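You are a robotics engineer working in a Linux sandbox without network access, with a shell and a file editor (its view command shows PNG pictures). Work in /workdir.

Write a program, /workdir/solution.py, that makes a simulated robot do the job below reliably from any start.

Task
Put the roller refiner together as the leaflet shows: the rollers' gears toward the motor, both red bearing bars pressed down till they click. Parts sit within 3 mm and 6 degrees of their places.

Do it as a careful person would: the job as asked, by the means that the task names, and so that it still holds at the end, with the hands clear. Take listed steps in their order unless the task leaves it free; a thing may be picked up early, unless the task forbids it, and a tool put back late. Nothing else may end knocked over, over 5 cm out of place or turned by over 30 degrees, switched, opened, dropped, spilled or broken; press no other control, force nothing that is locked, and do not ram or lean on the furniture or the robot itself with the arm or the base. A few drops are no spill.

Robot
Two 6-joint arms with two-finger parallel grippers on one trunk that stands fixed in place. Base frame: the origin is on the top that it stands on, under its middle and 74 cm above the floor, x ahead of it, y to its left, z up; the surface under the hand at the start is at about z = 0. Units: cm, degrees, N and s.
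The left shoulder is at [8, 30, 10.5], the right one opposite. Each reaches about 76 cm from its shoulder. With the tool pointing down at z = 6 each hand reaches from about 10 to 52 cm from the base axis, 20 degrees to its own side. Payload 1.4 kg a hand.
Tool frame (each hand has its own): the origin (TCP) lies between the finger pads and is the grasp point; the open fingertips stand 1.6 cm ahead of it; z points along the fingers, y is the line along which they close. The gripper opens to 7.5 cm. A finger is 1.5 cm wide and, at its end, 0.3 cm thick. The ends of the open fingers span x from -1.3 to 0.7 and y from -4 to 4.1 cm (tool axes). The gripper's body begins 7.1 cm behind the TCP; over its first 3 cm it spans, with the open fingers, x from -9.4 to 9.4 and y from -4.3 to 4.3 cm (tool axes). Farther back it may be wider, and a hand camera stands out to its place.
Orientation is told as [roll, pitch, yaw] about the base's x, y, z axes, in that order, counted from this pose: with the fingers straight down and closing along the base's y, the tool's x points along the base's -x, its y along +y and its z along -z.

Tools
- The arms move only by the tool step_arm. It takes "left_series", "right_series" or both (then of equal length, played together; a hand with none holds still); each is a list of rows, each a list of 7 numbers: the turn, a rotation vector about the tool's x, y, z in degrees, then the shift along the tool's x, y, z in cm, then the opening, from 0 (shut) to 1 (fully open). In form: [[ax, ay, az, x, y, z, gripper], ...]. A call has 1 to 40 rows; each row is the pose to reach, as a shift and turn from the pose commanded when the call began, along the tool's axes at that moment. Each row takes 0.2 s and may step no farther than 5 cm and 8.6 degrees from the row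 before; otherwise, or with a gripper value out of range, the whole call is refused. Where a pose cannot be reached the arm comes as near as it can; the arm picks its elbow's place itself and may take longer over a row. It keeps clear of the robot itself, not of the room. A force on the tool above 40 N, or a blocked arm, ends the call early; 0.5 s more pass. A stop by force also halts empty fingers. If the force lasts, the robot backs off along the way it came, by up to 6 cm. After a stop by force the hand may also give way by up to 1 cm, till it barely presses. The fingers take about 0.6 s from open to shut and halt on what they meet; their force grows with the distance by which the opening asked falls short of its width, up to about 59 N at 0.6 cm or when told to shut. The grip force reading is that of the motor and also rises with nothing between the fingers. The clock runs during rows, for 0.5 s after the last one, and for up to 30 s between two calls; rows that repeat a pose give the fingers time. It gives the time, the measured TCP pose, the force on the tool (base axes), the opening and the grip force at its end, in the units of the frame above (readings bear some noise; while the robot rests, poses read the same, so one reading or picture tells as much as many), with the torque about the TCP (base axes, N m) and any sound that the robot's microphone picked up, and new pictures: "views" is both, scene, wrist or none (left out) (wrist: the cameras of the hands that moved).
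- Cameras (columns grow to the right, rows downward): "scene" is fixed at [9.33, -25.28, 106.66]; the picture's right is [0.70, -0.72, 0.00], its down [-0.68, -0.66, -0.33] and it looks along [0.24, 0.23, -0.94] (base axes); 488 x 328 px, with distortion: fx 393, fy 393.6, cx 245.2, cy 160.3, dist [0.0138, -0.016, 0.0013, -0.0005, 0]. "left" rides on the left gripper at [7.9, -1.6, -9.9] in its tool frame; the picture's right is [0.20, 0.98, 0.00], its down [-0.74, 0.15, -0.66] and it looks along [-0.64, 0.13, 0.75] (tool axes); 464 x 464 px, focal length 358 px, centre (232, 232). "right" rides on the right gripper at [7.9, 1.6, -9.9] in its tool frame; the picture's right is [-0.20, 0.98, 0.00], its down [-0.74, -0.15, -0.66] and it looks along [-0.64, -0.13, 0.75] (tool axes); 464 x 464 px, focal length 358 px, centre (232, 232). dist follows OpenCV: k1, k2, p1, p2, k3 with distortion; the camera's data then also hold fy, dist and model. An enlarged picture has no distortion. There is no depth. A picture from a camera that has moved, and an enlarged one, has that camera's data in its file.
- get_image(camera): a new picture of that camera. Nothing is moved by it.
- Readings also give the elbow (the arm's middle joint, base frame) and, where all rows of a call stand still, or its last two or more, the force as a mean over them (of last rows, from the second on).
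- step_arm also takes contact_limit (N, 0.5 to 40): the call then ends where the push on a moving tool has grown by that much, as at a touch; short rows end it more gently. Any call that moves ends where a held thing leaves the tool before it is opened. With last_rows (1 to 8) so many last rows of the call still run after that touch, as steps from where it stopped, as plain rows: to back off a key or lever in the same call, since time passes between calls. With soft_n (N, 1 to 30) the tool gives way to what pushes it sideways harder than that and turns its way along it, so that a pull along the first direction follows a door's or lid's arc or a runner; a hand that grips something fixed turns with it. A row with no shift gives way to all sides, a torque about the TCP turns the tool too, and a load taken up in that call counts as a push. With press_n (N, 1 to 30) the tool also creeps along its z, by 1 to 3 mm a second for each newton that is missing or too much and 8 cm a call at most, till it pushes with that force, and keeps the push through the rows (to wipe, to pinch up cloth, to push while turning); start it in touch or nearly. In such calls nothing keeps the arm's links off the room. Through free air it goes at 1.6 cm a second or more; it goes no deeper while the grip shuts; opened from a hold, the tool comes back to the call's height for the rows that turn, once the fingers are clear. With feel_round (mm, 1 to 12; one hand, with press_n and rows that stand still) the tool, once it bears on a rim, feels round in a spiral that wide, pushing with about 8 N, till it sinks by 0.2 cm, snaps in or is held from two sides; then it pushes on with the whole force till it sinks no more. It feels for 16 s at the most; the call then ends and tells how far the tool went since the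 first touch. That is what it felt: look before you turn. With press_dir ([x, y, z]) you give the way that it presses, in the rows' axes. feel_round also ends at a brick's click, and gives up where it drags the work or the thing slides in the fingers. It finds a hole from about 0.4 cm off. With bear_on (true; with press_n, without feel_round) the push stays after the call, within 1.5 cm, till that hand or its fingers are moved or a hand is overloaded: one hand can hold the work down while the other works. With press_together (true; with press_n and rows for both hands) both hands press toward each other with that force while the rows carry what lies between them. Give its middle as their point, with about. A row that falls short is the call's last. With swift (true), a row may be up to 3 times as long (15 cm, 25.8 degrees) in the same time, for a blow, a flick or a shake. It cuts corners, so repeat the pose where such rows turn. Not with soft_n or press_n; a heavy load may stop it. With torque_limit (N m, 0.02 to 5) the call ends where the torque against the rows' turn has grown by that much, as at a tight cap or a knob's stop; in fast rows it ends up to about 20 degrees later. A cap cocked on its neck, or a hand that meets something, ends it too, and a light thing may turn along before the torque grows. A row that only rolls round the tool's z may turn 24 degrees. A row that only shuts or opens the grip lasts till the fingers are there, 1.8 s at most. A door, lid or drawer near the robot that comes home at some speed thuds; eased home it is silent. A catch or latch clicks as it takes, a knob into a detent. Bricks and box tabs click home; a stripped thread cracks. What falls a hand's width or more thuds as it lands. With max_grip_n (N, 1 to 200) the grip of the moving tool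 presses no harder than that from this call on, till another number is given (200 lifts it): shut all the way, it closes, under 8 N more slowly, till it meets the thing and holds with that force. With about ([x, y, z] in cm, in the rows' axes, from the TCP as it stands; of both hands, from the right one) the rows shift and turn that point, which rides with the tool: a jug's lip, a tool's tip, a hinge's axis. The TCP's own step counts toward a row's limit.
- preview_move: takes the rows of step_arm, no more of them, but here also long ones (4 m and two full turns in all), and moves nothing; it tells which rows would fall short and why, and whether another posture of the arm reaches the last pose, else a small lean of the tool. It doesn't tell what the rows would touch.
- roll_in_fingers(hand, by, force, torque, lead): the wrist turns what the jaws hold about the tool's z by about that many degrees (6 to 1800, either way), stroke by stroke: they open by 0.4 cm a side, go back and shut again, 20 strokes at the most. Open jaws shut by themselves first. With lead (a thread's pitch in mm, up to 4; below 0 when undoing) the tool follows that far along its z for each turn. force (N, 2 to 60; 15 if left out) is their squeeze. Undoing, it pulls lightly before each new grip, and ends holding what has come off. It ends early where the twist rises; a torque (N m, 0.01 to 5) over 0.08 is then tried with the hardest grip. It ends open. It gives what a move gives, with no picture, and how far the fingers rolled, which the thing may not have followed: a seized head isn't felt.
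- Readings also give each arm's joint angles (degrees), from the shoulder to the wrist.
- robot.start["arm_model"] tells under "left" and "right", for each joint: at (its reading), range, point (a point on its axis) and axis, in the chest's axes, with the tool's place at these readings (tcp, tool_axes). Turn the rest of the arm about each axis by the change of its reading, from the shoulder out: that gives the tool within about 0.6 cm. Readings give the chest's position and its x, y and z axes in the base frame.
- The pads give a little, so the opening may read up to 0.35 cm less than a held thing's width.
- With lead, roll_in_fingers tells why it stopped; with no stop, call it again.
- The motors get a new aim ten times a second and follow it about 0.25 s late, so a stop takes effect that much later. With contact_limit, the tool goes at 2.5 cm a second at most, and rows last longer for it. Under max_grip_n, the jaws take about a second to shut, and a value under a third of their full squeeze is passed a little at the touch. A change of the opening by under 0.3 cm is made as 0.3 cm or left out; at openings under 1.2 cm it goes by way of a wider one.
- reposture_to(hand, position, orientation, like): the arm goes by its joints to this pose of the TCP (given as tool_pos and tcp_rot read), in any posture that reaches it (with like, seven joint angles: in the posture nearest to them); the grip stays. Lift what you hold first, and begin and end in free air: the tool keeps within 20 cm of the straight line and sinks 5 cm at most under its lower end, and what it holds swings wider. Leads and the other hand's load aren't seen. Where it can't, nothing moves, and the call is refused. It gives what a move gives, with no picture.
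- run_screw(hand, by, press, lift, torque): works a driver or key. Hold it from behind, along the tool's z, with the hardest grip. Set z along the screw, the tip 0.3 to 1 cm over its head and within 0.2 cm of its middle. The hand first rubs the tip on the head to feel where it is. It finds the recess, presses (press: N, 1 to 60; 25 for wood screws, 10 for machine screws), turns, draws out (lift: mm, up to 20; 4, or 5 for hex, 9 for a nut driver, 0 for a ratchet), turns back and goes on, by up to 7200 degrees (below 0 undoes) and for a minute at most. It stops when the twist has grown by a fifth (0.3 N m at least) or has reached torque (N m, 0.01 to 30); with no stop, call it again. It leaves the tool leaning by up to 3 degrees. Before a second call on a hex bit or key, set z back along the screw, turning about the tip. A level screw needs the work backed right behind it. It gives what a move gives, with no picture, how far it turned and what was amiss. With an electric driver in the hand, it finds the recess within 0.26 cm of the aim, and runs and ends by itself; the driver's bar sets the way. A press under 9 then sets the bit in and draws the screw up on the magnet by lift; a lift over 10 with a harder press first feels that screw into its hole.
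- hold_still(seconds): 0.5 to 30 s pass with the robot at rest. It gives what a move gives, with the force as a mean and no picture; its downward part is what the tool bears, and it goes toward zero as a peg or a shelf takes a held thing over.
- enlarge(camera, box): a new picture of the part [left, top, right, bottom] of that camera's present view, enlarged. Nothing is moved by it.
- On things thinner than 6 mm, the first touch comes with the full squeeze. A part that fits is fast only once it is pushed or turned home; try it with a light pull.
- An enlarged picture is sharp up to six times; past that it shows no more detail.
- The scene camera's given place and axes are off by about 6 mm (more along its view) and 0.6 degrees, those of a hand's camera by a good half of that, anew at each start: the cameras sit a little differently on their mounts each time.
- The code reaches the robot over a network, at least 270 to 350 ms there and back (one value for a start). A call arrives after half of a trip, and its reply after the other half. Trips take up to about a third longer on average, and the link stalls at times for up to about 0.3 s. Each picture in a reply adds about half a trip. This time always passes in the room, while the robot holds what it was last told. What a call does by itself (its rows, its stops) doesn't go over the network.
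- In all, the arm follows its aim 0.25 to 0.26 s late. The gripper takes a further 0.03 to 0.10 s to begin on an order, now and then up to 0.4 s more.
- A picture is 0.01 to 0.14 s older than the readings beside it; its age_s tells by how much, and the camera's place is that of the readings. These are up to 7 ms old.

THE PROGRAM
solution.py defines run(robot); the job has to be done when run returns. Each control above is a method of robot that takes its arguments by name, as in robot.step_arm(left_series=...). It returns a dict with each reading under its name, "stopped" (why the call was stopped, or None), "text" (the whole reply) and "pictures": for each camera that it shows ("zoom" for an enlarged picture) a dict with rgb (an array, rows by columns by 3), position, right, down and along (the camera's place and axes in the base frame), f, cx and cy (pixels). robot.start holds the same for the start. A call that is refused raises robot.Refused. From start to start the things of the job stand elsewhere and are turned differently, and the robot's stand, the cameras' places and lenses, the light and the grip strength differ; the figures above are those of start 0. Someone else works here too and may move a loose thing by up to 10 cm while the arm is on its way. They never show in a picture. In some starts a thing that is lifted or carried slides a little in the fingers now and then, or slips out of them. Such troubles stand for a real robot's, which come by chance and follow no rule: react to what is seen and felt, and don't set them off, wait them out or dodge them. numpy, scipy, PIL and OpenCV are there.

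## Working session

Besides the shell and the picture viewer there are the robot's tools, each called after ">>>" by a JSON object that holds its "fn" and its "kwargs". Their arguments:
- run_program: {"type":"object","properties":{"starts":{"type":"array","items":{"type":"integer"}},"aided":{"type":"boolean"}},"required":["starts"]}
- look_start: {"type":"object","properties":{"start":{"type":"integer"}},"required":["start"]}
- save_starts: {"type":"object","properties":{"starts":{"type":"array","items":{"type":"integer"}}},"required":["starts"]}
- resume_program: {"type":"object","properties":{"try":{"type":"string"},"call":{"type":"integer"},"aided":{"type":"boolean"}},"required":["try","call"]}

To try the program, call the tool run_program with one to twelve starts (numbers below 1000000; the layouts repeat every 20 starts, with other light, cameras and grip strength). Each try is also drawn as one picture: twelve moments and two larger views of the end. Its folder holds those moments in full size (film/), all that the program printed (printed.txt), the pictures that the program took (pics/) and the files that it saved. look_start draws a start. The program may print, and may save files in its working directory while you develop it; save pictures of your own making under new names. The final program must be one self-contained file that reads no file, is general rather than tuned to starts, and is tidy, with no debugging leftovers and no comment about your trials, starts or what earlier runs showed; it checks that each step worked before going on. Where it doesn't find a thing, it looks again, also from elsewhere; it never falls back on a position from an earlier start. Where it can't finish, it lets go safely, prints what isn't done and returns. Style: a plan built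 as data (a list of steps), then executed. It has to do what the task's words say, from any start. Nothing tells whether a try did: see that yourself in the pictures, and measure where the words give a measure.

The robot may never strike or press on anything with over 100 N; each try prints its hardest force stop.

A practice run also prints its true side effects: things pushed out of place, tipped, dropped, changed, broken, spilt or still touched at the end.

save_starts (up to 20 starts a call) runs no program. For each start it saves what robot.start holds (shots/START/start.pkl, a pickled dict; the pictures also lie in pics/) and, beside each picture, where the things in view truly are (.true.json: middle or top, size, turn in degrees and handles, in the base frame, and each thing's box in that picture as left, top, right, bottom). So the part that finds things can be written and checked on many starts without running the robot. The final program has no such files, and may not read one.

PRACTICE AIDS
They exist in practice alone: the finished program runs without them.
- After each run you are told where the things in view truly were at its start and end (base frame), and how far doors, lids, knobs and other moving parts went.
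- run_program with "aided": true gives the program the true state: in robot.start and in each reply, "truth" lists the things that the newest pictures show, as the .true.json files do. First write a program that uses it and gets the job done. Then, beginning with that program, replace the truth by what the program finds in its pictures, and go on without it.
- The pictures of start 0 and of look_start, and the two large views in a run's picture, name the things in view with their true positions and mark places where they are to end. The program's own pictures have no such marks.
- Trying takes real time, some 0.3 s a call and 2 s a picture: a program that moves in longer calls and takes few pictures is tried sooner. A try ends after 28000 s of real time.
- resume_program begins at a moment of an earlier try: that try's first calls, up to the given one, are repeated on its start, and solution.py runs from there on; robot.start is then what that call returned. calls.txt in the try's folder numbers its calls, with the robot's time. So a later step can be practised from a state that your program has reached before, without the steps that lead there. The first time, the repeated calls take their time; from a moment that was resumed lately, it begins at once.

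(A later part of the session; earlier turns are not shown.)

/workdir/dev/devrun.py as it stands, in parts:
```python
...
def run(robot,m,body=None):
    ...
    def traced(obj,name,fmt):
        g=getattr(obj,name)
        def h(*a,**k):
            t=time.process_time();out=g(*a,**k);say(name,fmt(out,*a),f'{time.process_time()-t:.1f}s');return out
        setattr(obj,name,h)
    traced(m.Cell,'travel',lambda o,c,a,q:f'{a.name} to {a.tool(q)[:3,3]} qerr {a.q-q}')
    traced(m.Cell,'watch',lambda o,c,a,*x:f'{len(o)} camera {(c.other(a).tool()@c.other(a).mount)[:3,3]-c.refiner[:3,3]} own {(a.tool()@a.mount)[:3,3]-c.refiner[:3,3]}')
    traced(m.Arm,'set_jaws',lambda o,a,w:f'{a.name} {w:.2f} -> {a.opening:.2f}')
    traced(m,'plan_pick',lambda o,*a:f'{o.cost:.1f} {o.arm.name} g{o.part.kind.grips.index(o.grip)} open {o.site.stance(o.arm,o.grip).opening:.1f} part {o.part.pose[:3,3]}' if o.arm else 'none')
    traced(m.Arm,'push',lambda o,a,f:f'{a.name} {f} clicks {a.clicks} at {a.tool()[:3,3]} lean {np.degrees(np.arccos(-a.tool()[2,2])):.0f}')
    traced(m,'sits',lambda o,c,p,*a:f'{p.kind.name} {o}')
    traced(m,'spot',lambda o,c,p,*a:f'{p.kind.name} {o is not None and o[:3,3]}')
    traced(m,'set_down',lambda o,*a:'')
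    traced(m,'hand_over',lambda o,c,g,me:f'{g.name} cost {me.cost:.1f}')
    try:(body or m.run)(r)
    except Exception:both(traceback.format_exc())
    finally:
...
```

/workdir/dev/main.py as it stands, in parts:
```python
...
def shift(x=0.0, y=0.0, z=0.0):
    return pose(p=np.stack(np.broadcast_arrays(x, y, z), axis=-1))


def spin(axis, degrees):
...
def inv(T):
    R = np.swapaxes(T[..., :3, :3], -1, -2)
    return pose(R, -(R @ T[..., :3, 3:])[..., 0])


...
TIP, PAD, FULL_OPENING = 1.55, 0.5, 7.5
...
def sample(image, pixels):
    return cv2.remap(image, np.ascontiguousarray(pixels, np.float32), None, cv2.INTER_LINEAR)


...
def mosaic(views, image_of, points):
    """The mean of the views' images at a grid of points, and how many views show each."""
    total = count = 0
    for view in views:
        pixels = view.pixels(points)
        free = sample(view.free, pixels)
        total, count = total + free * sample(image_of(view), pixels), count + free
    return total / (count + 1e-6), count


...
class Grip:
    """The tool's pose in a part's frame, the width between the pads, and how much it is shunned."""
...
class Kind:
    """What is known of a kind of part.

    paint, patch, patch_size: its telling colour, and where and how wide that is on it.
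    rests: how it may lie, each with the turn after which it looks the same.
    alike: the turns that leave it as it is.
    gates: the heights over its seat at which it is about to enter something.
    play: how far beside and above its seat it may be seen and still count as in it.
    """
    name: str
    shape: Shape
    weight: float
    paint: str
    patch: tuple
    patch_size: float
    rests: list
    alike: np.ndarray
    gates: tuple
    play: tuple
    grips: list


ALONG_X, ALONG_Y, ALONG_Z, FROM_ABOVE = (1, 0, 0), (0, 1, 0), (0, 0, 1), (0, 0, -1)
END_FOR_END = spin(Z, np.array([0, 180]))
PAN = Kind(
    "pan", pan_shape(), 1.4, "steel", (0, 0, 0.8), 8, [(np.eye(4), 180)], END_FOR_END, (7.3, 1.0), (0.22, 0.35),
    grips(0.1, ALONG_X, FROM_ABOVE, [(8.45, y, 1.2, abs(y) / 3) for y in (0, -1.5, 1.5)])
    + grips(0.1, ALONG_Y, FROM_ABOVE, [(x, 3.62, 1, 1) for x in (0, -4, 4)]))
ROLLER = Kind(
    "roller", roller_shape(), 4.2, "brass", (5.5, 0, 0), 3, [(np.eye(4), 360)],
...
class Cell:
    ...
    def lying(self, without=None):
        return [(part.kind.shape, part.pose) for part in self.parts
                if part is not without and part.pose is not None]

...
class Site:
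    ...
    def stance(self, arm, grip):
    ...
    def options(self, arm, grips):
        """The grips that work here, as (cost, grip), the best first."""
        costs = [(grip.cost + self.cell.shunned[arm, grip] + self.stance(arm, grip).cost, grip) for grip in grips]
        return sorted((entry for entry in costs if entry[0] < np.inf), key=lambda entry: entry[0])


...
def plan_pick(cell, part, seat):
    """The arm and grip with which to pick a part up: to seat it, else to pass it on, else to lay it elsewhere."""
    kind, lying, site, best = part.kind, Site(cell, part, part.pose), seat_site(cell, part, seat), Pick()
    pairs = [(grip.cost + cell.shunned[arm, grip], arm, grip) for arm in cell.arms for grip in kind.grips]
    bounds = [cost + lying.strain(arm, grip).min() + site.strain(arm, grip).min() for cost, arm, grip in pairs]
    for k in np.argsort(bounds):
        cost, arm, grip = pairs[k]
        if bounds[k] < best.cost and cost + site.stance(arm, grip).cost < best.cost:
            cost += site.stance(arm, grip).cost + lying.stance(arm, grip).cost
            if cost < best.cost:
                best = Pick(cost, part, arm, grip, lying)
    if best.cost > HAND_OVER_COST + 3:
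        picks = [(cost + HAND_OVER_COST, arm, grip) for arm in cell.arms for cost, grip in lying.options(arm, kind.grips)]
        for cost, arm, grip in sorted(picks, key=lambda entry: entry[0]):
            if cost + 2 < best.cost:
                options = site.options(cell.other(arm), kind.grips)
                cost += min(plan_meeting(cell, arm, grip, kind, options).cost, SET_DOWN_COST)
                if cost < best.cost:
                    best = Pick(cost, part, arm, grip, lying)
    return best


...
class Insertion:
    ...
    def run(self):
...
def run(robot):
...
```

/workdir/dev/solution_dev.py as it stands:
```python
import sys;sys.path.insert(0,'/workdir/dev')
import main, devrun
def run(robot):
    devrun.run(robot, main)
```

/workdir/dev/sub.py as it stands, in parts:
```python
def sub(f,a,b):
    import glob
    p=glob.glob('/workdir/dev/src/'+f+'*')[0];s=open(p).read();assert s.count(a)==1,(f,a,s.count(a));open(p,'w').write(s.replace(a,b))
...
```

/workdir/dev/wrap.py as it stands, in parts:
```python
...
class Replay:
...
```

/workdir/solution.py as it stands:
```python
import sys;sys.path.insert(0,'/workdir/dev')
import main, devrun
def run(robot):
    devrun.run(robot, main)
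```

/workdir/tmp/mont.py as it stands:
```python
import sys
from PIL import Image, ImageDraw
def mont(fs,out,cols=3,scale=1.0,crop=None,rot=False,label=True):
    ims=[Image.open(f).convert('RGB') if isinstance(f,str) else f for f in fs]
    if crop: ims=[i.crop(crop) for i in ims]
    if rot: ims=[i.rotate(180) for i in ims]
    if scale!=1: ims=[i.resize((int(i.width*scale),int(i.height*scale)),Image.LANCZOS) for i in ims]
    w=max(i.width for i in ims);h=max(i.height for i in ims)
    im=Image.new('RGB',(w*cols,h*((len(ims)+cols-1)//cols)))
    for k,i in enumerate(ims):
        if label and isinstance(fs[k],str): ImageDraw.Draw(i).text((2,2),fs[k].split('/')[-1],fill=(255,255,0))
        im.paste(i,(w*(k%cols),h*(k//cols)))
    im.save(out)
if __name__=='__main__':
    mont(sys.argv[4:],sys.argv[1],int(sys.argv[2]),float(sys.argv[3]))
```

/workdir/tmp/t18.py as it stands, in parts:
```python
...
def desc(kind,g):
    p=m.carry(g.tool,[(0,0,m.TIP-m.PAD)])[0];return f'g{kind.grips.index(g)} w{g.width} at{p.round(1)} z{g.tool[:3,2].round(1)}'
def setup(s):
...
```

```bash
cd /workdir && cat dev/sub.py && PYTHONPATH=dev python3 - <<'EOF'
from sub import *
sub('55','''    play: tuple
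    grips: list

''','''    play: tuple
    grips: list

    @functools.cached_property
    def more_grips(self):
        """Grips that lean a little differently, for a part that lies awkwardly."""
        pad = shift(z=TIP - PAD)
        return [Grip(grip.tool @ pad @ spin(Y, pitch) @ inv(pad), grip.width, grip.cost + 0.5)
                for grip in self.grips for pitch in (-10, -5, 5, 10)]

''')
sub('70','''    pairs = [(grip.cost + cell.shunned[arm, grip], arm, grip) for arm in cell.arms for grip in kind.grips]
''','''    easy = any(cell.shunned[arm, grip] + lying.stance(arm, grip).cost < 3
               for arm in cell.arms for grip in kind.grips)
    choice = kind.grips if easy else kind.grips + kind.more_grips
    pairs = [(grip.cost + cell.shunned[arm, grip], arm, grip) for arm in cell.arms for grip in choice]
''')
sub('70','''for cost, grip in lying.options(arm, kind.grips)]''','''for cost, grip in lying.options(arm, choice)]''')
EOF
sed -i 's/g{o.part.kind.grips.index(o.grip)}/g{(o.part.kind.grips+o.part.kind.more_grips).index(o.grip)}/' dev/devrun.py
sed -i 's/g{kind.grips.index(g)}/g{(kind.grips+kind.more_grips).index(g)}/' tmp/t18.py
./py tmp/t18.py 16 11 18 15 14 | grep -E "start|bar"
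```

```text
def sub(f,a,b):
    import glob
    p=glob.glob('/workdir/dev/src/'+f+'*')[0];s=open(p).read();assert s.count(a)==1,(f,a,s.count(a));open(p,'w').write(s.replace(a,b))
def between(f,a,b,new):
    import glob
    p=glob.glob('/workdir/dev/src/'+f+'*')[0];s=open(p).read();assert s.count(a)==1,(f,a,s.count(a));i=s.index(a);j=s.index(b,i+1) if b else len(s);open(p,'w').write(s[:i]+new+s[j:])
start 16
  bar    r 2.4 g8 w1.2 at[0.  0.  0.6] z[ 0.3  0.  -0.9] pick 0.2 o3.6 l22 seat 2.3 o3.6 l20 3.0s PRESS 1.0 r l20
  bar    r 18.1 g357 w1.1 at[ 5.8 -0.2  0.6] z[0.2 1.  0. ] pick 5.5 o3.5 l14 MEET 3.6 g0 w1.2 at[0.  0.  0.6] z[ 0.6  0.  -0.8] seat 2.6 o3.6 l35 2.2s PRESS 0.7 r l20
start 11
  bar    r 17.0 g57 w1.1 at[-5.8 -0.2  0.6] z[0. 1. 0.] pick 4.5 o1.9 l1 MEET 3.7 g1 w1.2 at[0.  0.  0.6] z[ 0.3  0.  -0.9] seat 2.8 o3.6 l20 7.3s PRESS 1.0 l l35
  bar    r 18.8 g60 w1.1 at[ 5.8 -0.2  0.6] z[0.6 0.8 0. ] pick 5.9 o3.5 l34 MEET 4.4 g1 w1.2 at[0.  0.  0.6] z[ 0.3  0.  -0.9] seat 2.1 o3.6 l20 2.1s PRESS 0.7 l l20
start 18
  bar    r 2.3 g1 w1.2 at[0.  0.  0.6] z[ 0.3  0.  -0.9] pick 0.2 o3.6 l21 seat 2.1 o3.6 l20 3.7s PRESS 1.0 l l35
  bar    l 15.0 g61 w1.1 at[ 5.8 -0.2  0.6] z[0.3 0.9 0. ] pick 2.9 o1.9 l20 MEET 3.4 g1 w1.2 at[0.  0.  0.6] z[ 0.3  0.  -0.9] seat 2.1 o3.6 l20 2.6s PRESS 0.7 l l20
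start 15
  bar    r 12.3 g62 w1.1 at[ 5.8 -0.2  0.6] z[0. 1. 0.] pick 0.6 o3.5 l1 MEET 3.1 g1 w1.2 at[0.  0.  0.6] z[ 0.3  0.  -0.9] seat 2.1 o3.6 l20 3.7s PRESS 0.7 l l20
  bar    r 13.3 g62 w1.1 at[ 5.8 -0.2  0.6] z[0. 1. 0.] pick 1.4 o3.5 l1 MEET 3.1 g1 w1.2 at[0.  0.  0.6] z[ 0.3  0.  -0.9] seat 2.1 o3.6 l20 1.8s PRESS 0.7 l l20
start 14
  bar    r 2.3 g1 w1.2 at[0.  0.  0.6] z[ 0.3  0.  -0.9] pick 0.1 o3.6 l19 seat 2.2 o3.6 l20 2.3s PRESS 1.0 r l20
  bar    r 59.7 g62 w1.1 at[ 5.8 -0.2  0.6] z[0. 1. 0.] pick 1.0 o2.5 l2 SETDOWN [16.34 -0.54  0.6 ] 0.9s
  bar    l 13.3 g62 w1.1 at[ 5.8 -0.2  0.6] z[0. 1. 0.] pick 1.6 o2.5 l0 MEET 2.9 g1 w1.2 at[0.  0.  0.6] z[ 0.3  0.  -0.9] seat 2.1 o3.6 l20 5.4s PRESS 0.9 r l20
```

```bash
cd /workdir && PYTHONPATH=dev python3 - <<'EOF'
from sub import *
sub('55','''        """Grips that lean a little differently, for a part that lies awkwardly."""
        pad = shift(z=TIP - PAD)
        return [Grip(grip.tool @ pad @ spin(Y, pitch) @ inv(pad), grip.width, grip.cost + 0.5)
                for grip in self.grips for pitch in (-10, -5, 5, 10)]
''','''        """Grips that sit and lean a little differently, for a part that lies awkwardly."""
        pad = shift(z=TIP - PAD)
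        return [Grip(grip.tool @ pad @ shift(x) @ spin(Y, pitch) @ inv(pad), grip.width, grip.cost + 0.5)
                for grip in self.grips for x in (-0.35, 0.35) for pitch in (-9, -4, 4, 9)]
''')
EOF
./py tmp/t18.py 16 11 18 | grep -E "start|bar"
```

```text
start 16
  bar    r 2.4 g8 w1.2 at[0.  0.  0.6] z[ 0.3  0.  -0.9] pick 0.2 o3.6 l22 seat 2.3 o3.6 l20 4.2s PRESS 1.0 r l20
  bar    r 17.6 g601 w1.1 at[ 6.1 -0.3  0.6] z[0.2 1.  0. ] pick 4.9 o3.5 l15 MEET 3.4 g0 w1.2 at[0.  0.  0.6] z[ 0.6  0.  -0.8] seat 2.6 o3.6 l35 3.3s PRESS 0.7 r l20
start 11
  bar    r 17.0 g57 w1.1 at[-5.8 -0.2  0.6] z[0. 1. 0.] pick 4.5 o1.9 l1 MEET 3.7 g1 w1.2 at[0.  0.  0.6] z[ 0.3  0.  -0.9] seat 2.8 o3.6 l20 14.7s PRESS 1.0 l l35
  bar    r 18.7 g60 w1.1 at[ 5.8 -0.2  0.6] z[0.6 0.8 0. ] pick 5.9 o3.5 l34 MEET 4.4 g1 w1.2 at[0.  0.  0.6] z[ 0.3  0.  -0.9] seat 2.1 o3.6 l20 2.1s PRESS 0.7 l l20
start 18
  bar    r 2.3 g1 w1.2 at[0.  0.  0.6] z[ 0.3  0.  -0.9] pick 0.2 o3.6 l21 seat 2.1 o3.6 l20 4.1s PRESS 1.0 l l35
  bar    l 15.0 g61 w1.1 at[ 5.8 -0.2  0.6] z[0.3 0.9 0. ] pick 2.9 o1.9 l20 MEET 3.4 g1 w1.2 at[0.  0.  0.6] z[ 0.3  0.  -0.9] seat 2.1 o3.6 l20 2.8s PRESS 0.7 l l20
```

```bash
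cd /workdir && PYTHONPATH=dev python3 - <<'EOF'
from sub import *
sub('55','''        """Grips that sit and lean a little differently, for a part that lies awkwardly."""
        pad = shift(z=TIP - PAD)
        return [Grip(grip.tool @ pad @ shift(x) @ spin(Y, pitch) @ inv(pad), grip.width, grip.cost + 0.5)
                for grip in self.grips for x in (-0.35, 0.35) for pitch in (-9, -4, 4, 9)]
''','''        """Grips that lean a little differently, for a part that lies awkwardly."""
        pad = shift(z=TIP - PAD)
        return [Grip(grip.tool @ pad @ spin(Y, pitch) @ inv(pad), grip.width, grip.cost + 0.5)
                for grip in self.grips for pitch in (-10, -5, 5, 10)]
''')
EOF
./py -c "import main" && cp dev/solution_dev.py solution.py
cat > tmp/memwatch.sh <<'EOF'
#!/bin/bash
while true; do echo "$(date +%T) $(free -m | awk '/Mem/{print $3,$7}') $(ps -eo rss,cmd --sort=-rss | awk 'NR==2{print $1/1024}')" ; sleep 20; done
EOF
chmod +x tmp/memwatch.sh; nohup tmp/memwatch.sh > tmp/mem.log 2>&1 &
```

```text
(no output)
```

>>> {"fn": "run_program", "kwargs": {"starts": [140,141,146,147,149,150,155,156,158,159], "aided": true}}

```text
start 140: the program ran to its end; ended at 126 s after 50 calls; force stops 0; side effects: none; picture: runs/024_start140/film.png
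truly, at the start (base frame, cm): drip pan middle [30.3, 23.0, 1.7], turned -90.0 degrees; refiner roller middle [42.6, 16.0, 4.0], turned -90.0 degrees; refiner roller middle [42.6, 23.0, 4.0], turned -90.0 degrees; refiner roller middle [42.6, 30.0, 4.0], turned -90.0 degrees; feed hopper middle [45.2, -21.7, 3.0], turned -66.0 degrees; take-off chute middle [49.5, -39.2, 1.7], turned 82.0 degrees; bearing bar middle [36.3, -25.3, 1.5], turned -99.0 degrees; bearing bar middle [15.2, -9.2, 0.6], turned -123.0 degrees; roller refiner middle [38.1, -2.1, 6.2], turned -90.0 degrees; roller kit board middle [37.5, -2.5, 2.2], turned -90.0 degrees; refiner leaflet middle [65.5, 1.2, 13.3], turned -93.0 degrees
truly, at the end (base frame, cm): drip pan middle [30.3, 23.0, 1.7], turned -90.0 degrees; refiner roller middle [42.6, 16.0, 4.0], turned -90.0 degrees; refiner roller middle [42.6, 23.0, 4.0], turned -90.0 degrees; refiner roller middle [42.6, 30.0, 4.0], turned -90.0 degrees; take-off chute middle [49.5, -39.2, 1.7], turned 82.0 degrees; bearing bar middle [36.3, -25.3, 1.5], turned -99.0 degrees; bearing bar middle [15.2, -9.2, 0.6], turned -123.0 degrees; roller refiner middle [38.1, -2.1, 6.2], turned -90.0 degrees; roller kit board middle [37.5, -2.5, 2.2], turned -90.0 degrees
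Step: look over the table
Traceback (most recent call last):
  File "/workdir/dev/devrun.py", line 80, in run
    try:(body or m.run)(r)
        ~~~~~~~~~~~~~~~^^^
  File "/workdir/dev/main.py", line 2020, in run
    if not carry_out(cell, action, arguments):
           ~~~~~~~~~^^^^^^^^^^^^^^^^^^^^^^^^^
  File "/workdir/dev/main.py", line 2009, in carry_out
    action(cell, *arguments)
    ~~~~~~^^^^^^^^^^^^^^^^^^
  File "/workdir/dev/main.py", line 1357, in survey
    guesses = find_board(views)
  File "/workdir/dev/main.py", line 905, in find_board
    scores = cv2.matchTemplate(green, pattern.astype(np.float32), cv2.TM_CCORR)
cv2.error: OpenCV(4.12.0) /io/opencv/modules/imgproc/src/templmatch.cpp:1168: error: (-215:Assertion failed) (depth == CV_8U || depth == CV_32F) && type == _templ.type() && _img.dims() <= 2 in function 'matchTemplate'


calls 51 pics 21 real 148 cpu 2

start 141: the program ran to its end; ended at 129 s after 50 calls; force stops 0; side effects: none; picture: runs/024_start141/film.png
truly, at the start (base frame, cm): drip pan middle [21.1, 12.7, 1.4], turned -92.0 degrees; refiner roller middle [42.6, 6.0, 4.0], turned -90.0 degrees; refiner roller middle [42.6, 13.0, 4.0], turned -90.0 degrees; refiner roller middle [42.6, 20.0, 4.0], turned -90.0 degrees; feed hopper middle [54.4, -29.5, 2.2], turned 0.0 degrees; take-off chute middle [45.3, -50.6, 1.6], turned -37.0 degrees; bearing bar middle [32.5, -36.5, 2.4], turned -90.0 degrees; bearing bar middle [21.5, -43.1, 1.2], turned -126.0 degrees; roller refiner middle [38.1, -12.1, 6.2], turned -90.0 degrees; roller kit board middle [37.5, -12.5, 2.2], turned -90.0 degrees
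truly, at the end (base frame, cm): drip pan middle [21.1, 12.7, 1.4], turned -92.0 degrees; refiner roller middle [42.6, 6.0, 4.0], turned -90.0 degrees; refiner roller middle [42.6, 13.0, 4.0], turned -90.0 degrees; refiner roller middle [42.6, 20.0, 4.0], turned -90.0 degrees; feed hopper middle [54.4, -29.5, 2.2], turned 0.0 degrees; take-off chute middle [45.3, -50.6, 1.6], turned -37.0 degrees; bearing bar middle [32.5, -36.5, 2.4], turned -90.0 degrees; bearing bar middle [21.5, -43.1, 1.2], turned -126.0 degrees; roller refiner middle [38.1, -12.1, 6.2], turned -90.0 degrees; roller kit board middle [37.5, -12.5, 2.2], turned -90.0 degrees
Step: look over the table
Traceback (most recent call last):
  File "/workdir/dev/devrun.py", line 80, in run
    try:(body or m.run)(r)
        ~~~~~~~~~~~~~~~^^^
  File "/workdir/dev/main.py", line 2020, in run
    if not carry_out(cell, action, arguments):
           ~~~~~~~~~^^^^^^^^^^^^^^^^^^^^^^^^^
  File "/workdir/dev/main.py", line 2009, in carry_out
    action(cell, *arguments)
    ~~~~~~^^^^^^^^^^^^^^^^^^
  File "/workdir/dev/main.py", line 1357, in survey
    guesses = find_board(views)
  File "/workdir/dev/main.py", line 905, in find_board
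    scores = cv2.matchTemplate(green, pattern.astype(np.float32), cv2.TM_CCORR)
cv2.error: OpenCV(4.12.0) /io/opencv/modules/imgproc/src/templmatch.cpp:1168: error: (-215:Assertion failed) (depth == CV_8U || depth == CV_32F) && type == _templ.type() && _img.dims() <= 2 in function 'matchTemplate'


calls 51 pics 21 real 168 cpu 2

start 146: the program ran to its end; ended at 132 s after 50 calls; force stops 0; side effects: none; picture: runs/024_start146/film.png
truly, at the start (base frame, cm): drip pan middle [20.5, 17.7, 1.7], turned 158.0 degrees; refiner roller middle [37.6, 16.0, 4.0], turned -90.0 degrees; refiner roller middle [37.6, 23.0, 4.0], turned -90.0 degrees; refiner roller middle [37.6, 30.0, 4.0], turned -90.0 degrees; feed hopper middle [45.8, -21.8, 3.0], turned -29.0 degrees; take-off chute middle [37.3, -41.5, 1.5], turned 38.0 degrees; bearing bar middle [30.2, -32.2, 1.5], turned -90.0 degrees; bearing bar middle [18.3, -13.9, 1.5], turned 92.0 degrees; roller refiner middle [33.1, -2.1, 6.2], turned -90.0 degrees; roller kit board middle [32.5, -2.5, 2.2], turned -90.0 degrees; refiner leaflet middle [64.4, -5.9, 13.3], turned -89.0 degrees
truly, at the end (base frame, cm): drip pan middle [20.5, 17.7, 1.7], turned 158.0 degrees; refiner roller middle [37.6, 16.0, 4.0], turned -90.0 degrees; refiner roller middle [37.6, 23.0, 4.0], turned -90.0 degrees; refiner roller middle [37.6, 30.0, 4.0], turned -90.0 degrees; feed hopper middle [45.8, -21.8, 3.0], turned -29.0 degrees; take-off chute middle [37.3, -41.5, 1.5], turned 38.0 degrees; bearing bar middle [30.2, -32.2, 1.5], turned -90.0 degrees; bearing bar middle [18.3, -13.9, 1.5], turned 92.0 degrees; roller refiner middle [33.1, -2.1, 6.2], turned -90.0 degrees; roller kit board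 middle [32.5, -2.5, 2.2], turned -90.0 degrees
Step: look over the table
Traceback (most recent call last):
  File "/workdir/dev/devrun.py", line 80, in run
    try:(body or m.run)(r)
        ~~~~~~~~~~~~~~~^^^
  File "/workdir/dev/main.py", line 2020, in run
    if not carry_out(cell, action, arguments):
           ~~~~~~~~~^^^^^^^^^^^^^^^^^^^^^^^^^
  File "/workdir/dev/main.py", line 2009, in carry_out
    action(cell, *arguments)
    ~~~~~~^^^^^^^^^^^^^^^^^^
  File "/workdir/dev/main.py", line 1357, in survey
    guesses = find_board(views)
  File "/workdir/dev/main.py", line 905, in find_board
    scores = cv2.matchTemplate(green, pattern.astype(np.float32), cv2.TM_CCORR)
cv2.error: OpenCV(4.12.0) /io/opencv/modules/imgproc/src/templmatch.cpp:1168: error: (-215:Assertion failed) (depth == CV_8U || depth == CV_32F) && type == _templ.type() && _img.dims() <= 2 in function 'matchTemplate'


calls 51 pics 21 real 185 cpu 2

start 147: the program ran to its end; ended at 128 s after 50 calls; force stops 0; side effects: none; picture: runs/024_start147/film.png
truly, at the start (base frame, cm): drip pan middle [19.5, 17.5, 1.4], turned -30.0 degrees; refiner roller middle [42.6, 16.0, 4.0], turned -90.0 degrees; refiner roller middle [42.6, 23.0, 4.0], turned -90.0 degrees; refiner roller middle [42.6, 30.0, 4.0], turned -90.0 degrees; feed hopper middle [39.8, -20.9, 3.0], turned -14.0 degrees; take-off chute middle [49.3, -40.9, 1.6], turned -25.0 degrees; bearing bar middle [32.5, -26.5, 2.4], turned -90.0 degrees; bearing bar middle [29.4, -37.1, 1.5], turned -17.0 degrees; roller refiner middle [38.1, -2.1, 6.2], turned -90.0 degrees; roller kit board middle [37.5, -2.5, 2.2], turned -90.0 degrees; refiner leaflet middle [65.3, -0.9, 13.3], turned -89.0 degrees
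truly, at the end (base frame, cm): drip pan middle [19.5, 17.5, 1.4], turned -30.0 degrees; refiner roller middle [42.6, 16.0, 4.0], turned -90.0 degrees; refiner roller middle [42.6, 23.0, 4.0], turned -90.0 degrees; refiner roller middle [42.6, 30.0, 4.0], turned -90.0 degrees; feed hopper middle [39.8, -20.9, 3.0], turned -14.0 degrees; take-off chute middle [49.3, -40.9, 1.6], turned -25.0 degrees; bearing bar middle [32.5, -26.5, 2.4], turned -90.0 degrees; bearing bar middle [29.4, -37.1, 1.5], turned -17.0 degrees; roller refiner middle [38.1, -2.1, 6.2], turned -90.0 degrees; roller kit board middle [37.5, -2.5, 2.2], turned -90.0 degrees
Step: look over the table
Traceback (most recent call last):
  File "/workdir/dev/devrun.py", line 80, in run
    try:(body or m.run)(r)
        ~~~~~~~~~~~~~~~^^^
  File "/workdir/dev/main.py", line 2020, in run
    if not carry_out(cell, action, arguments):
           ~~~~~~~~~^^^^^^^^^^^^^^^^^^^^^^^^^
  File "/workdir/dev/main.py", line 2009, in carry_out
    action(cell, *arguments)
    ~~~~~~^^^^^^^^^^^^^^^^^^
  File "/workdir/dev/main.py", line 1357, in survey
    guesses = find_board(views)
  File "/workdir/dev/main.py", line 905, in find_board
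    scores = cv2.matchTemplate(green, pattern.astype(np.float32), cv2.TM_CCORR)
cv2.error: OpenCV(4.12.0) /io/opencv/modules/imgproc/src/templmatch.cpp:1168: error: (-215:Assertion failed) (depth == CV_8U || depth == CV_32F) && type == _templ.type() && _img.dims() <= 2 in function 'matchTemplate'


calls 51 pics 21 real 169 cpu 2

start 149: the program ran to its end; ended at 126 s after 50 calls; force stops 0; side effects: none; picture: runs/024_start149/film.png
truly, at the start (base frame, cm): drip pan middle [27.5, 19.7, 1.7], turned -99.0 degrees; refiner roller middle [42.6, 16.0, 4.0], turned -90.0 degrees; refiner roller middle [42.6, 23.0, 4.0], turned -90.0 degrees; refiner roller middle [42.6, 30.0, 4.0], turned -90.0 degrees; feed hopper middle [40.6, -19.4, 3.0], turned 57.0 degrees; take-off chute middle [50.5, -39.0, 1.7], turned 93.0 degrees; bearing bar middle [32.5, -26.5, 2.4], turned -90.0 degrees; bearing bar middle [20.9, -10.5, 1.2], turned -153.0 degrees; roller refiner middle [38.1, -2.1, 6.2], turned -90.0 degrees; roller kit board middle [37.5, -2.5, 2.2], turned -90.0 degrees; refiner leaflet middle [65.6, -7.7, 13.3], turned -85.0 degrees
truly, at the end (base frame, cm): drip pan middle [27.5, 19.7, 1.7], turned -99.0 degrees; refiner roller middle [42.6, 16.0, 4.0], turned -90.0 degrees; refiner roller middle [42.6, 23.0, 4.0], turned -90.0 degrees; refiner roller middle [42.6, 30.0, 4.0], turned -90.0 degrees; take-off chute middle [50.5, -39.0, 1.7], turned 93.0 degrees; bearing bar middle [32.5, -26.5, 2.4], turned -90.0 degrees; bearing bar middle [20.9, -10.5, 1.2], turned -153.0 degrees; roller refiner middle [38.1, -2.1, 6.2], turned -90.0 degrees; roller kit board middle [37.5, -2.5, 2.2], turned -90.0 degrees
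Step: look over the table
Traceback (most recent call last):
  File "/workdir/dev/devrun.py", line 80, in run
    try:(body or m.run)(r)
        ~~~~~~~~~~~~~~~^^^
  File "/workdir/dev/main.py", line 2020, in run
    if not carry_out(cell, action, arguments):
           ~~~~~~~~~^^^^^^^^^^^^^^^^^^^^^^^^^
  File "/workdir/dev/main.py", line 2009, in carry_out
    action(cell, *arguments)
    ~~~~~~^^^^^^^^^^^^^^^^^^
  File "/workdir/dev/main.py", line 1357, in survey
    guesses = find_board(views)
  File "/workdir/dev/main.py", line 905, in find_board
    scores = cv2.matchTemplate(green, pattern.astype(np.float32), cv2.TM_CCORR)
cv2.error: OpenCV(4.12.0) /io/opencv/modules/imgproc/src/templmatch.cpp:1168: error: (-215:Assertion failed) (depth == CV_8U || depth == CV_32F) && type == _templ.type() && _img.dims() <= 2 in function 'matchTemplate'


calls 51 pics 21 real 166 cpu 2

start 150: the program ran to its end; ended at 130 s after 50 calls; force stops 0; side effects: none; picture: runs/024_start150/film.png
truly, at the start (base frame, cm): drip pan middle [19.2, 14.6, 1.3], turned -103.0 degrees; refiner roller middle [42.6, 16.0, 4.0], turned -90.0 degrees; refiner roller middle [42.6, 23.0, 4.0], turned -90.0 degrees; refiner roller middle [42.6, 30.0, 4.0], turned -90.0 degrees; feed hopper middle [38.9, -17.8, 3.0], turned 96.0 degrees; take-off chute middle [42.3, -39.4, 1.7], turned -117.0 degrees; bearing bar middle [41.2, -28.3, 1.5], turned 2.0 degrees; bearing bar middle [17.4, -17.0, 0.6], turned -41.0 degrees; roller refiner middle [38.1, -2.1, 6.2], turned -90.0 degrees; roller kit board middle [37.5, -2.5, 2.2], turned -90.0 degrees; refiner leaflet middle [65.3, -5.2, 13.3], turned -92.0 degrees
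truly, at the end (base frame, cm): drip pan middle [19.2, 14.6, 1.3], turned -103.0 degrees; refiner roller middle [42.6, 16.0, 4.0], turned -90.0 degrees; refiner roller middle [42.6, 23.0, 4.0], turned -90.0 degrees; refiner roller middle [42.6, 30.0, 4.0], turned -90.0 degrees; feed hopper middle [38.9, -17.8, 3.0], turned 96.0 degrees; take-off chute middle [42.3, -39.4, 1.7], turned -117.0 degrees; bearing bar middle [41.2, -28.3, 1.5], turned 2.0 degrees; bearing bar middle [17.4, -17.0, 0.6], turned -41.0 degrees; roller refiner middle [38.1, -2.1, 6.2], turned -90.0 degrees; roller kit board middle [37.5, -2.5, 2.2], turned -90.0 degrees
Step: look over the table
Traceback (most recent call last):
  File "/workdir/dev/devrun.py", line 80, in run
    try:(body or m.run)(r)
        ~~~~~~~~~~~~~~~^^^
  File "/workdir/dev/main.py", line 2020, in run
    if not carry_out(cell, action, arguments):
           ~~~~~~~~~^^^^^^^^^^^^^^^^^^^^^^^^^
  File "/workdir/dev/main.py", line 2009, in carry_out
    action(cell, *arguments)
    ~~~~~~^^^^^^^^^^^^^^^^^^
  File "/workdir/dev/main.py", line 1357, in survey
    guesses = find_board(views)
  File "/workdir/dev/main.py", line 905, in find_board
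    scores = cv2.matchTemplate(green, pattern.astype(np.float32), cv2.TM_CCORR)
cv2.error: OpenCV(4.12.0) /io/opencv/modules/imgproc/src/templmatch.cpp:1168: error: (-215:Assertion failed) (depth == CV_8U || depth == CV_32F) && type == _templ.type() && _img.dims() <= 2 in function 'matchTemplate'


calls 51 pics 21 real 175 cpu 2

start 155: the program ran to its end; ended at 131 s after 50 calls; force stops 0; side effects: none; picture: runs/024_start155/film.png
truly, at the start (base frame, cm): drip pan middle [20.3, 23.0, 1.7], turned -90.0 degrees; refiner roller middle [32.6, 16.0, 4.0], turned -90.0 degrees; refiner roller middle [32.6, 23.0, 4.0], turned -90.0 degrees; refiner roller middle [32.6, 30.0, 4.0], turned -90.0 degrees; feed hopper middle [28.4, -19.2, 3.0], turned -104.0 degrees; take-off chute middle [33.5, -33.8, 3.6], turned -90.0 degrees; bearing bar middle [24.4, -35.7, 1.5], turned 62.0 degrees; bearing bar middle [4.4, -13.8, 0.6], turned -32.0 degrees; refiner leaflet middle [56.5, -7.3, 13.3], turned -97.0 degrees; roller refiner middle [28.1, -2.1, 6.2], turned -90.0 degrees; roller kit board middle [27.5, -2.5, 2.2], turned -90.0 degrees
truly, at the end (base frame, cm): drip pan middle [20.3, 23.0, 1.7], turned -90.0 degrees; refiner roller middle [32.6, 16.0, 4.0], turned -90.0 degrees; refiner roller middle [32.6, 23.0, 4.0], turned -90.0 degrees; refiner roller middle [32.6, 30.0, 4.0], turned -90.0 degrees; take-off chute middle [33.5, -33.8, 3.6], turned -90.0 degrees; bearing bar middle [24.4, -35.7, 1.5], turned 62.0 degrees; roller refiner middle [28.1, -2.1, 6.2], turned -90.0 degrees; roller kit board middle [27.5, -2.5, 2.2], turned -90.0 degrees; refiner leaflet middle [56.5, -7.3, 13.3], turned -97.0 degrees
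Step: look over the table
Traceback (most recent call last):
  File "/workdir/dev/devrun.py", line 80, in run
    try:(body or m.run)(r)
        ~~~~~~~~~~~~~~~^^^
  File "/workdir/dev/main.py", line 2020, in run
    if not carry_out(cell, action, arguments):
           ~~~~~~~~~^^^^^^^^^^^^^^^^^^^^^^^^^
  File "/workdir/dev/main.py", line 2009, in carry_out
    action(cell, *arguments)
    ~~~~~~^^^^^^^^^^^^^^^^^^
  File "/workdir/dev/main.py", line 1357, in survey
    guesses = find_board(views)
  File "/workdir/dev/main.py", line 905, in find_board
    scores = cv2.matchTemplate(green, pattern.astype(np.float32), cv2.TM_CCORR)
cv2.error: OpenCV(4.12.0) /io/opencv/modules/imgproc/src/templmatch.cpp:1168: error: (-215:Assertion failed) (depth == CV_8U || depth == CV_32F) && type == _templ.type() && _img.dims() <= 2 in function 'matchTemplate'


calls 51 pics 21 real 170 cpu 2

start 156: the program ran to its end; ended at 130 s after 50 calls; force stops 0; side effects: none; picture: runs/024_start156/film.png
truly, at the start (base frame, cm): drip pan middle [16.6, 7.3, 0.8], turned -66.0 degrees; refiner roller middle [42.6, 6.0, 4.0], turned -90.0 degrees; refiner roller middle [42.6, 13.0, 4.0], turned -90.0 degrees; refiner roller middle [42.6, 20.0, 4.0], turned -90.0 degrees; feed hopper middle [48.6, -31.9, 3.0], turned 144.0 degrees; take-off chute middle [45.8, -49.9, 1.7], turned 103.0 degrees; bearing bar middle [32.5, -36.5, 2.4], turned -90.0 degrees; bearing bar middle [18.8, -21.5, 1.1], turned -172.0 degrees; roller refiner middle [38.1, -12.1, 6.2], turned -90.0 degrees; roller kit board middle [37.5, -12.5, 2.2], turned -90.0 degrees; refiner leaflet middle [65.1, -0.5, 13.3], turned -85.0 degrees
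truly, at the end (base frame, cm): drip pan middle [16.6, 7.3, 0.8], turned -66.0 degrees; refiner roller middle [42.6, 6.0, 4.0], turned -90.0 degrees; refiner roller middle [42.6, 13.0, 4.0], turned -90.0 degrees; refiner roller middle [42.6, 20.0, 4.0], turned -90.0 degrees; feed hopper middle [48.6, -31.9, 3.0], turned 144.0 degrees; take-off chute middle [45.8, -49.9, 1.7], turned 103.0 degrees; bearing bar middle [32.5, -36.5, 2.4], turned -90.0 degrees; bearing bar middle [18.8, -21.5, 1.1], turned -172.0 degrees; roller refiner middle [38.1, -12.1, 6.2], turned -90.0 degrees; roller kit board middle [37.5, -12.5, 2.2], turned -90.0 degrees
Step: look over the table
Traceback (most recent call last):
  File "/workdir/dev/devrun.py", line 80, in run
    try:(body or m.run)(r)
        ~~~~~~~~~~~~~~~^^^
  File "/workdir/dev/main.py", line 2020, in run
    if not carry_out(cell, action, arguments):
           ~~~~~~~~~^^^^^^^^^^^^^^^^^^^^^^^^^
  File "/workdir/dev/main.py", line 2009, in carry_out
    action(cell, *arguments)
    ~~~~~~^^^^^^^^^^^^^^^^^^
  File "/workdir/dev/main.py", line 1357, in survey
    guesses = find_board(views)
  File "/workdir/dev/main.py", line 905, in find_board
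    scores = cv2.matchTemplate(green, pattern.astype(np.float32), cv2.TM_CCORR)
cv2.error: OpenCV(4.12.0) /io/opencv/modules/imgproc/src/templmatch.cpp:1168: error: (-215:Assertion failed) (depth == CV_8U || depth == CV_32F) && type == _templ.type() && _img.dims() <= 2 in function 'matchTemplate'


calls 51 pics 21 real 183 cpu 2

start 158: the program ran to its end; ended at 128 s after 50 calls; force stops 0; side effects: none; picture: runs/024_start158/film.png
truly, at the start (base frame, cm): drip pan middle [22.3, 27.7, 1.7], turned -113.0 degrees; refiner roller middle [37.6, 21.0, 4.0], turned -90.0 degrees; refiner roller middle [37.6, 28.0, 4.0], turned -90.0 degrees; refiner roller middle [37.6, 35.0, 4.0], turned -90.0 degrees; feed hopper middle [40.5, -17.4, 3.0], turned 82.0 degrees; take-off chute middle [40.6, -32.4, 1.8], turned -110.0 degrees; bearing bar middle [27.5, -21.5, 2.4], turned -90.0 degrees; bearing bar middle [7.9, -12.7, 0.6], turned 123.0 degrees; roller refiner middle [33.1, 2.9, 6.2], turned -90.0 degrees; roller kit board middle [32.5, 2.5, 2.2], turned -90.0 degrees; refiner leaflet middle [59.2, -0.5, 13.3], turned -87.0 degrees
truly, at the end (base frame, cm): drip pan middle [22.3, 27.7, 1.7], turned -113.0 degrees; refiner roller middle [37.6, 21.0, 4.0], turned -90.0 degrees; refiner roller middle [37.6, 28.0, 4.0], turned -90.0 degrees; refiner roller middle [37.6, 35.0, 4.0], turned -90.0 degrees; feed hopper middle [40.5, -17.4, 3.0], turned 82.0 degrees; take-off chute middle [40.6, -32.4, 1.8], turned -110.0 degrees; bearing bar middle [27.5, -21.5, 2.4], turned -90.0 degrees; bearing bar middle [7.9, -12.7, 0.6], turned 123.0 degrees; roller refiner middle [33.1, 2.9, 6.2], turned -90.0 degrees; roller kit board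 middle [32.5, 2.5, 2.2], turned -90.0 degrees; refiner leaflet middle [59.2, -0.5, 13.3], turned -87.0 degrees
Step: look over the table
Traceback (most recent call last):
  File "/workdir/dev/devrun.py", line 80, in run
    try:(body or m.run)(r)
        ~~~~~~~~~~~~~~~^^^
  File "/workdir/dev/main.py", line 2020, in run
    if not carry_out(cell, action, arguments):
           ~~~~~~~~~^^^^^^^^^^^^^^^^^^^^^^^^^
  File "/workdir/dev/main.py", line 2009, in carry_out
    action(cell, *arguments)
    ~~~~~~^^^^^^^^^^^^^^^^^^
  File "/workdir/dev/main.py", line 1357, in survey
    guesses = find_board(views)
  File "/workdir/dev/main.py", line 905, in find_board
    scores = cv2.matchTemplate(green, pattern.astype(np.float32), cv2.TM_CCORR)
cv2.error: OpenCV(4.12.0) /io/opencv/modules/imgproc/src/templmatch.cpp:1168: error: (-215:Assertion failed) (depth == CV_8U || depth == CV_32F) && type == _templ.type() && _img.dims() <= 2 in function 'matchTemplate'


calls 51 pics 21 real 180 cpu 2

start 159: the program ran to its end; ended at 125 s after 50 calls; force stops 0; side effects: none; picture: runs/024_start159/film.png
truly, at the start (base frame, cm): drip pan middle [20.5, 9.6, 1.5], turned -35.0 degrees; refiner roller middle [42.6, 6.0, 4.0], turned -90.0 degrees; refiner roller middle [42.6, 13.0, 4.0], turned -90.0 degrees; refiner roller middle [42.6, 20.0, 4.0], turned -90.0 degrees; feed hopper middle [39.2, -32.5, 3.0], turned -164.0 degrees; take-off chute middle [51.2, -47.1, 1.7], turned -33.0 degrees; bearing bar middle [32.5, -36.5, 2.4], turned -90.0 degrees; bearing bar middle [18.8, -19.8, 0.6], turned -83.0 degrees; roller refiner middle [38.1, -12.1, 6.2], turned -90.0 degrees; roller kit board middle [37.5, -12.5, 2.2], turned -90.0 degrees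; refiner leaflet middle [67.6, -16.8, 13.3], turned -84.0 degrees
truly, at the end (base frame, cm): drip pan middle [20.5, 9.6, 1.5], turned -35.0 degrees; refiner roller middle [42.6, 6.0, 4.0], turned -90.0 degrees; refiner roller middle [42.6, 13.0, 4.0], turned -90.0 degrees; refiner roller middle [42.6, 20.0, 4.0], turned -90.0 degrees; feed hopper middle [39.2, -32.5, 3.0], turned -164.0 degrees; take-off chute middle [51.2, -47.1, 1.7], turned -33.0 degrees; bearing bar middle [32.5, -36.5, 2.4], turned -90.0 degrees; bearing bar middle [18.8, -19.8, 0.6], turned -83.0 degrees; roller refiner middle [38.1, -12.1, 6.2], turned -90.0 degrees; roller kit board middle [37.5, -12.5, 2.2], turned -90.0 degrees
Step: look over the table
Traceback (most recent call last):
  File "/workdir/dev/devrun.py", line 80, in run
    try:(body or m.run)(r)
        ~~~~~~~~~~~~~~~^^^
  File "/workdir/dev/main.py", line 2020, in run
    if not carry_out(cell, action, arguments):
           ~~~~~~~~~^^^^^^^^^^^^^^^^^^^^^^^^^
  File "/workdir/dev/main.py", line 2009, in carry_out
    action(cell, *arguments)
    ~~~~~~^^^^^^^^^^^^^^^^^^
  File "/workdir/dev/main.py", line 1357, in survey
    guesses = find_board(views)
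  File "/workdir/dev/main.py", line 905, in find_board
    scores = cv2.matchTemplate(green, pattern.astype(np.float32), cv2.TM_CCORR)
cv2.error: OpenCV(4.12.0) /io/opencv/modules/imgproc/src/templmatch.cpp:1168: error: (-215:Assertion failed) (depth == CV_8U || depth == CV_32F) && type == _templ.type() && _img.dims() <= 2 in function 'matchTemplate'


calls 51 pics 21 real 149 cpu 2
```

```bash
cd /workdir && PYTHONPATH=dev python3 - <<'EOF'
from sub import *
sub('40','''        free = sample(view.free, pixels)
''','''        free = np.float32(sample(view.free, pixels))
''')
EOF
cat > tmp/t43.py <<'EOF'
from data import *
import os
r=wrap.Replay(sys.argv[1])
try:m.run(r)
except wrap.Diverged as e:print('diverged',e,len(r.log))
EOF
./py tmp/t43.py runs/024_start140; grep -n "\.free\|free_pixels" dev/src/*; tail -3 tmp/mem.log; sort -k2 -n tmp/mem.log | tail -1
```

```text
Step: look over the table
diverged 51 51
dev/src/40_vision.py:28:def free_pixels(mount, opening):
dev/src/40_vision.py:120:        self.free = free_pixels(self.arm.mount, self.opening)
dev/src/40_vision.py:128:            grey = np.median((b - r)[200:LAST_ROW][self.free[200:LAST_ROW] == 0])
dev/src/40_vision.py:130:            table = np.median(np.r_[(b - r)[pale & (self.free > 0)], grey])
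dev/src/40_vision.py:214:        free = np.float32(sample(view.free, pixels))
dev/src/50_calibration.py:70:        prints.append((view, np.tanh(10 * detail) * cv2.erode(view.free, np.ones((21, 21)))))
dev/src/60_cell.py:148:        free = sample(cv2.erode(free_pixels(arm.mount, arm.opening), np.ones((13, 13)), borderValue=0), pixels)
07:47:23 714 3270 129.336
07:47:43 527 3457 128.992
07:48:03 378 3606 17.4336
07:46:43 1153 2831 129.578
```

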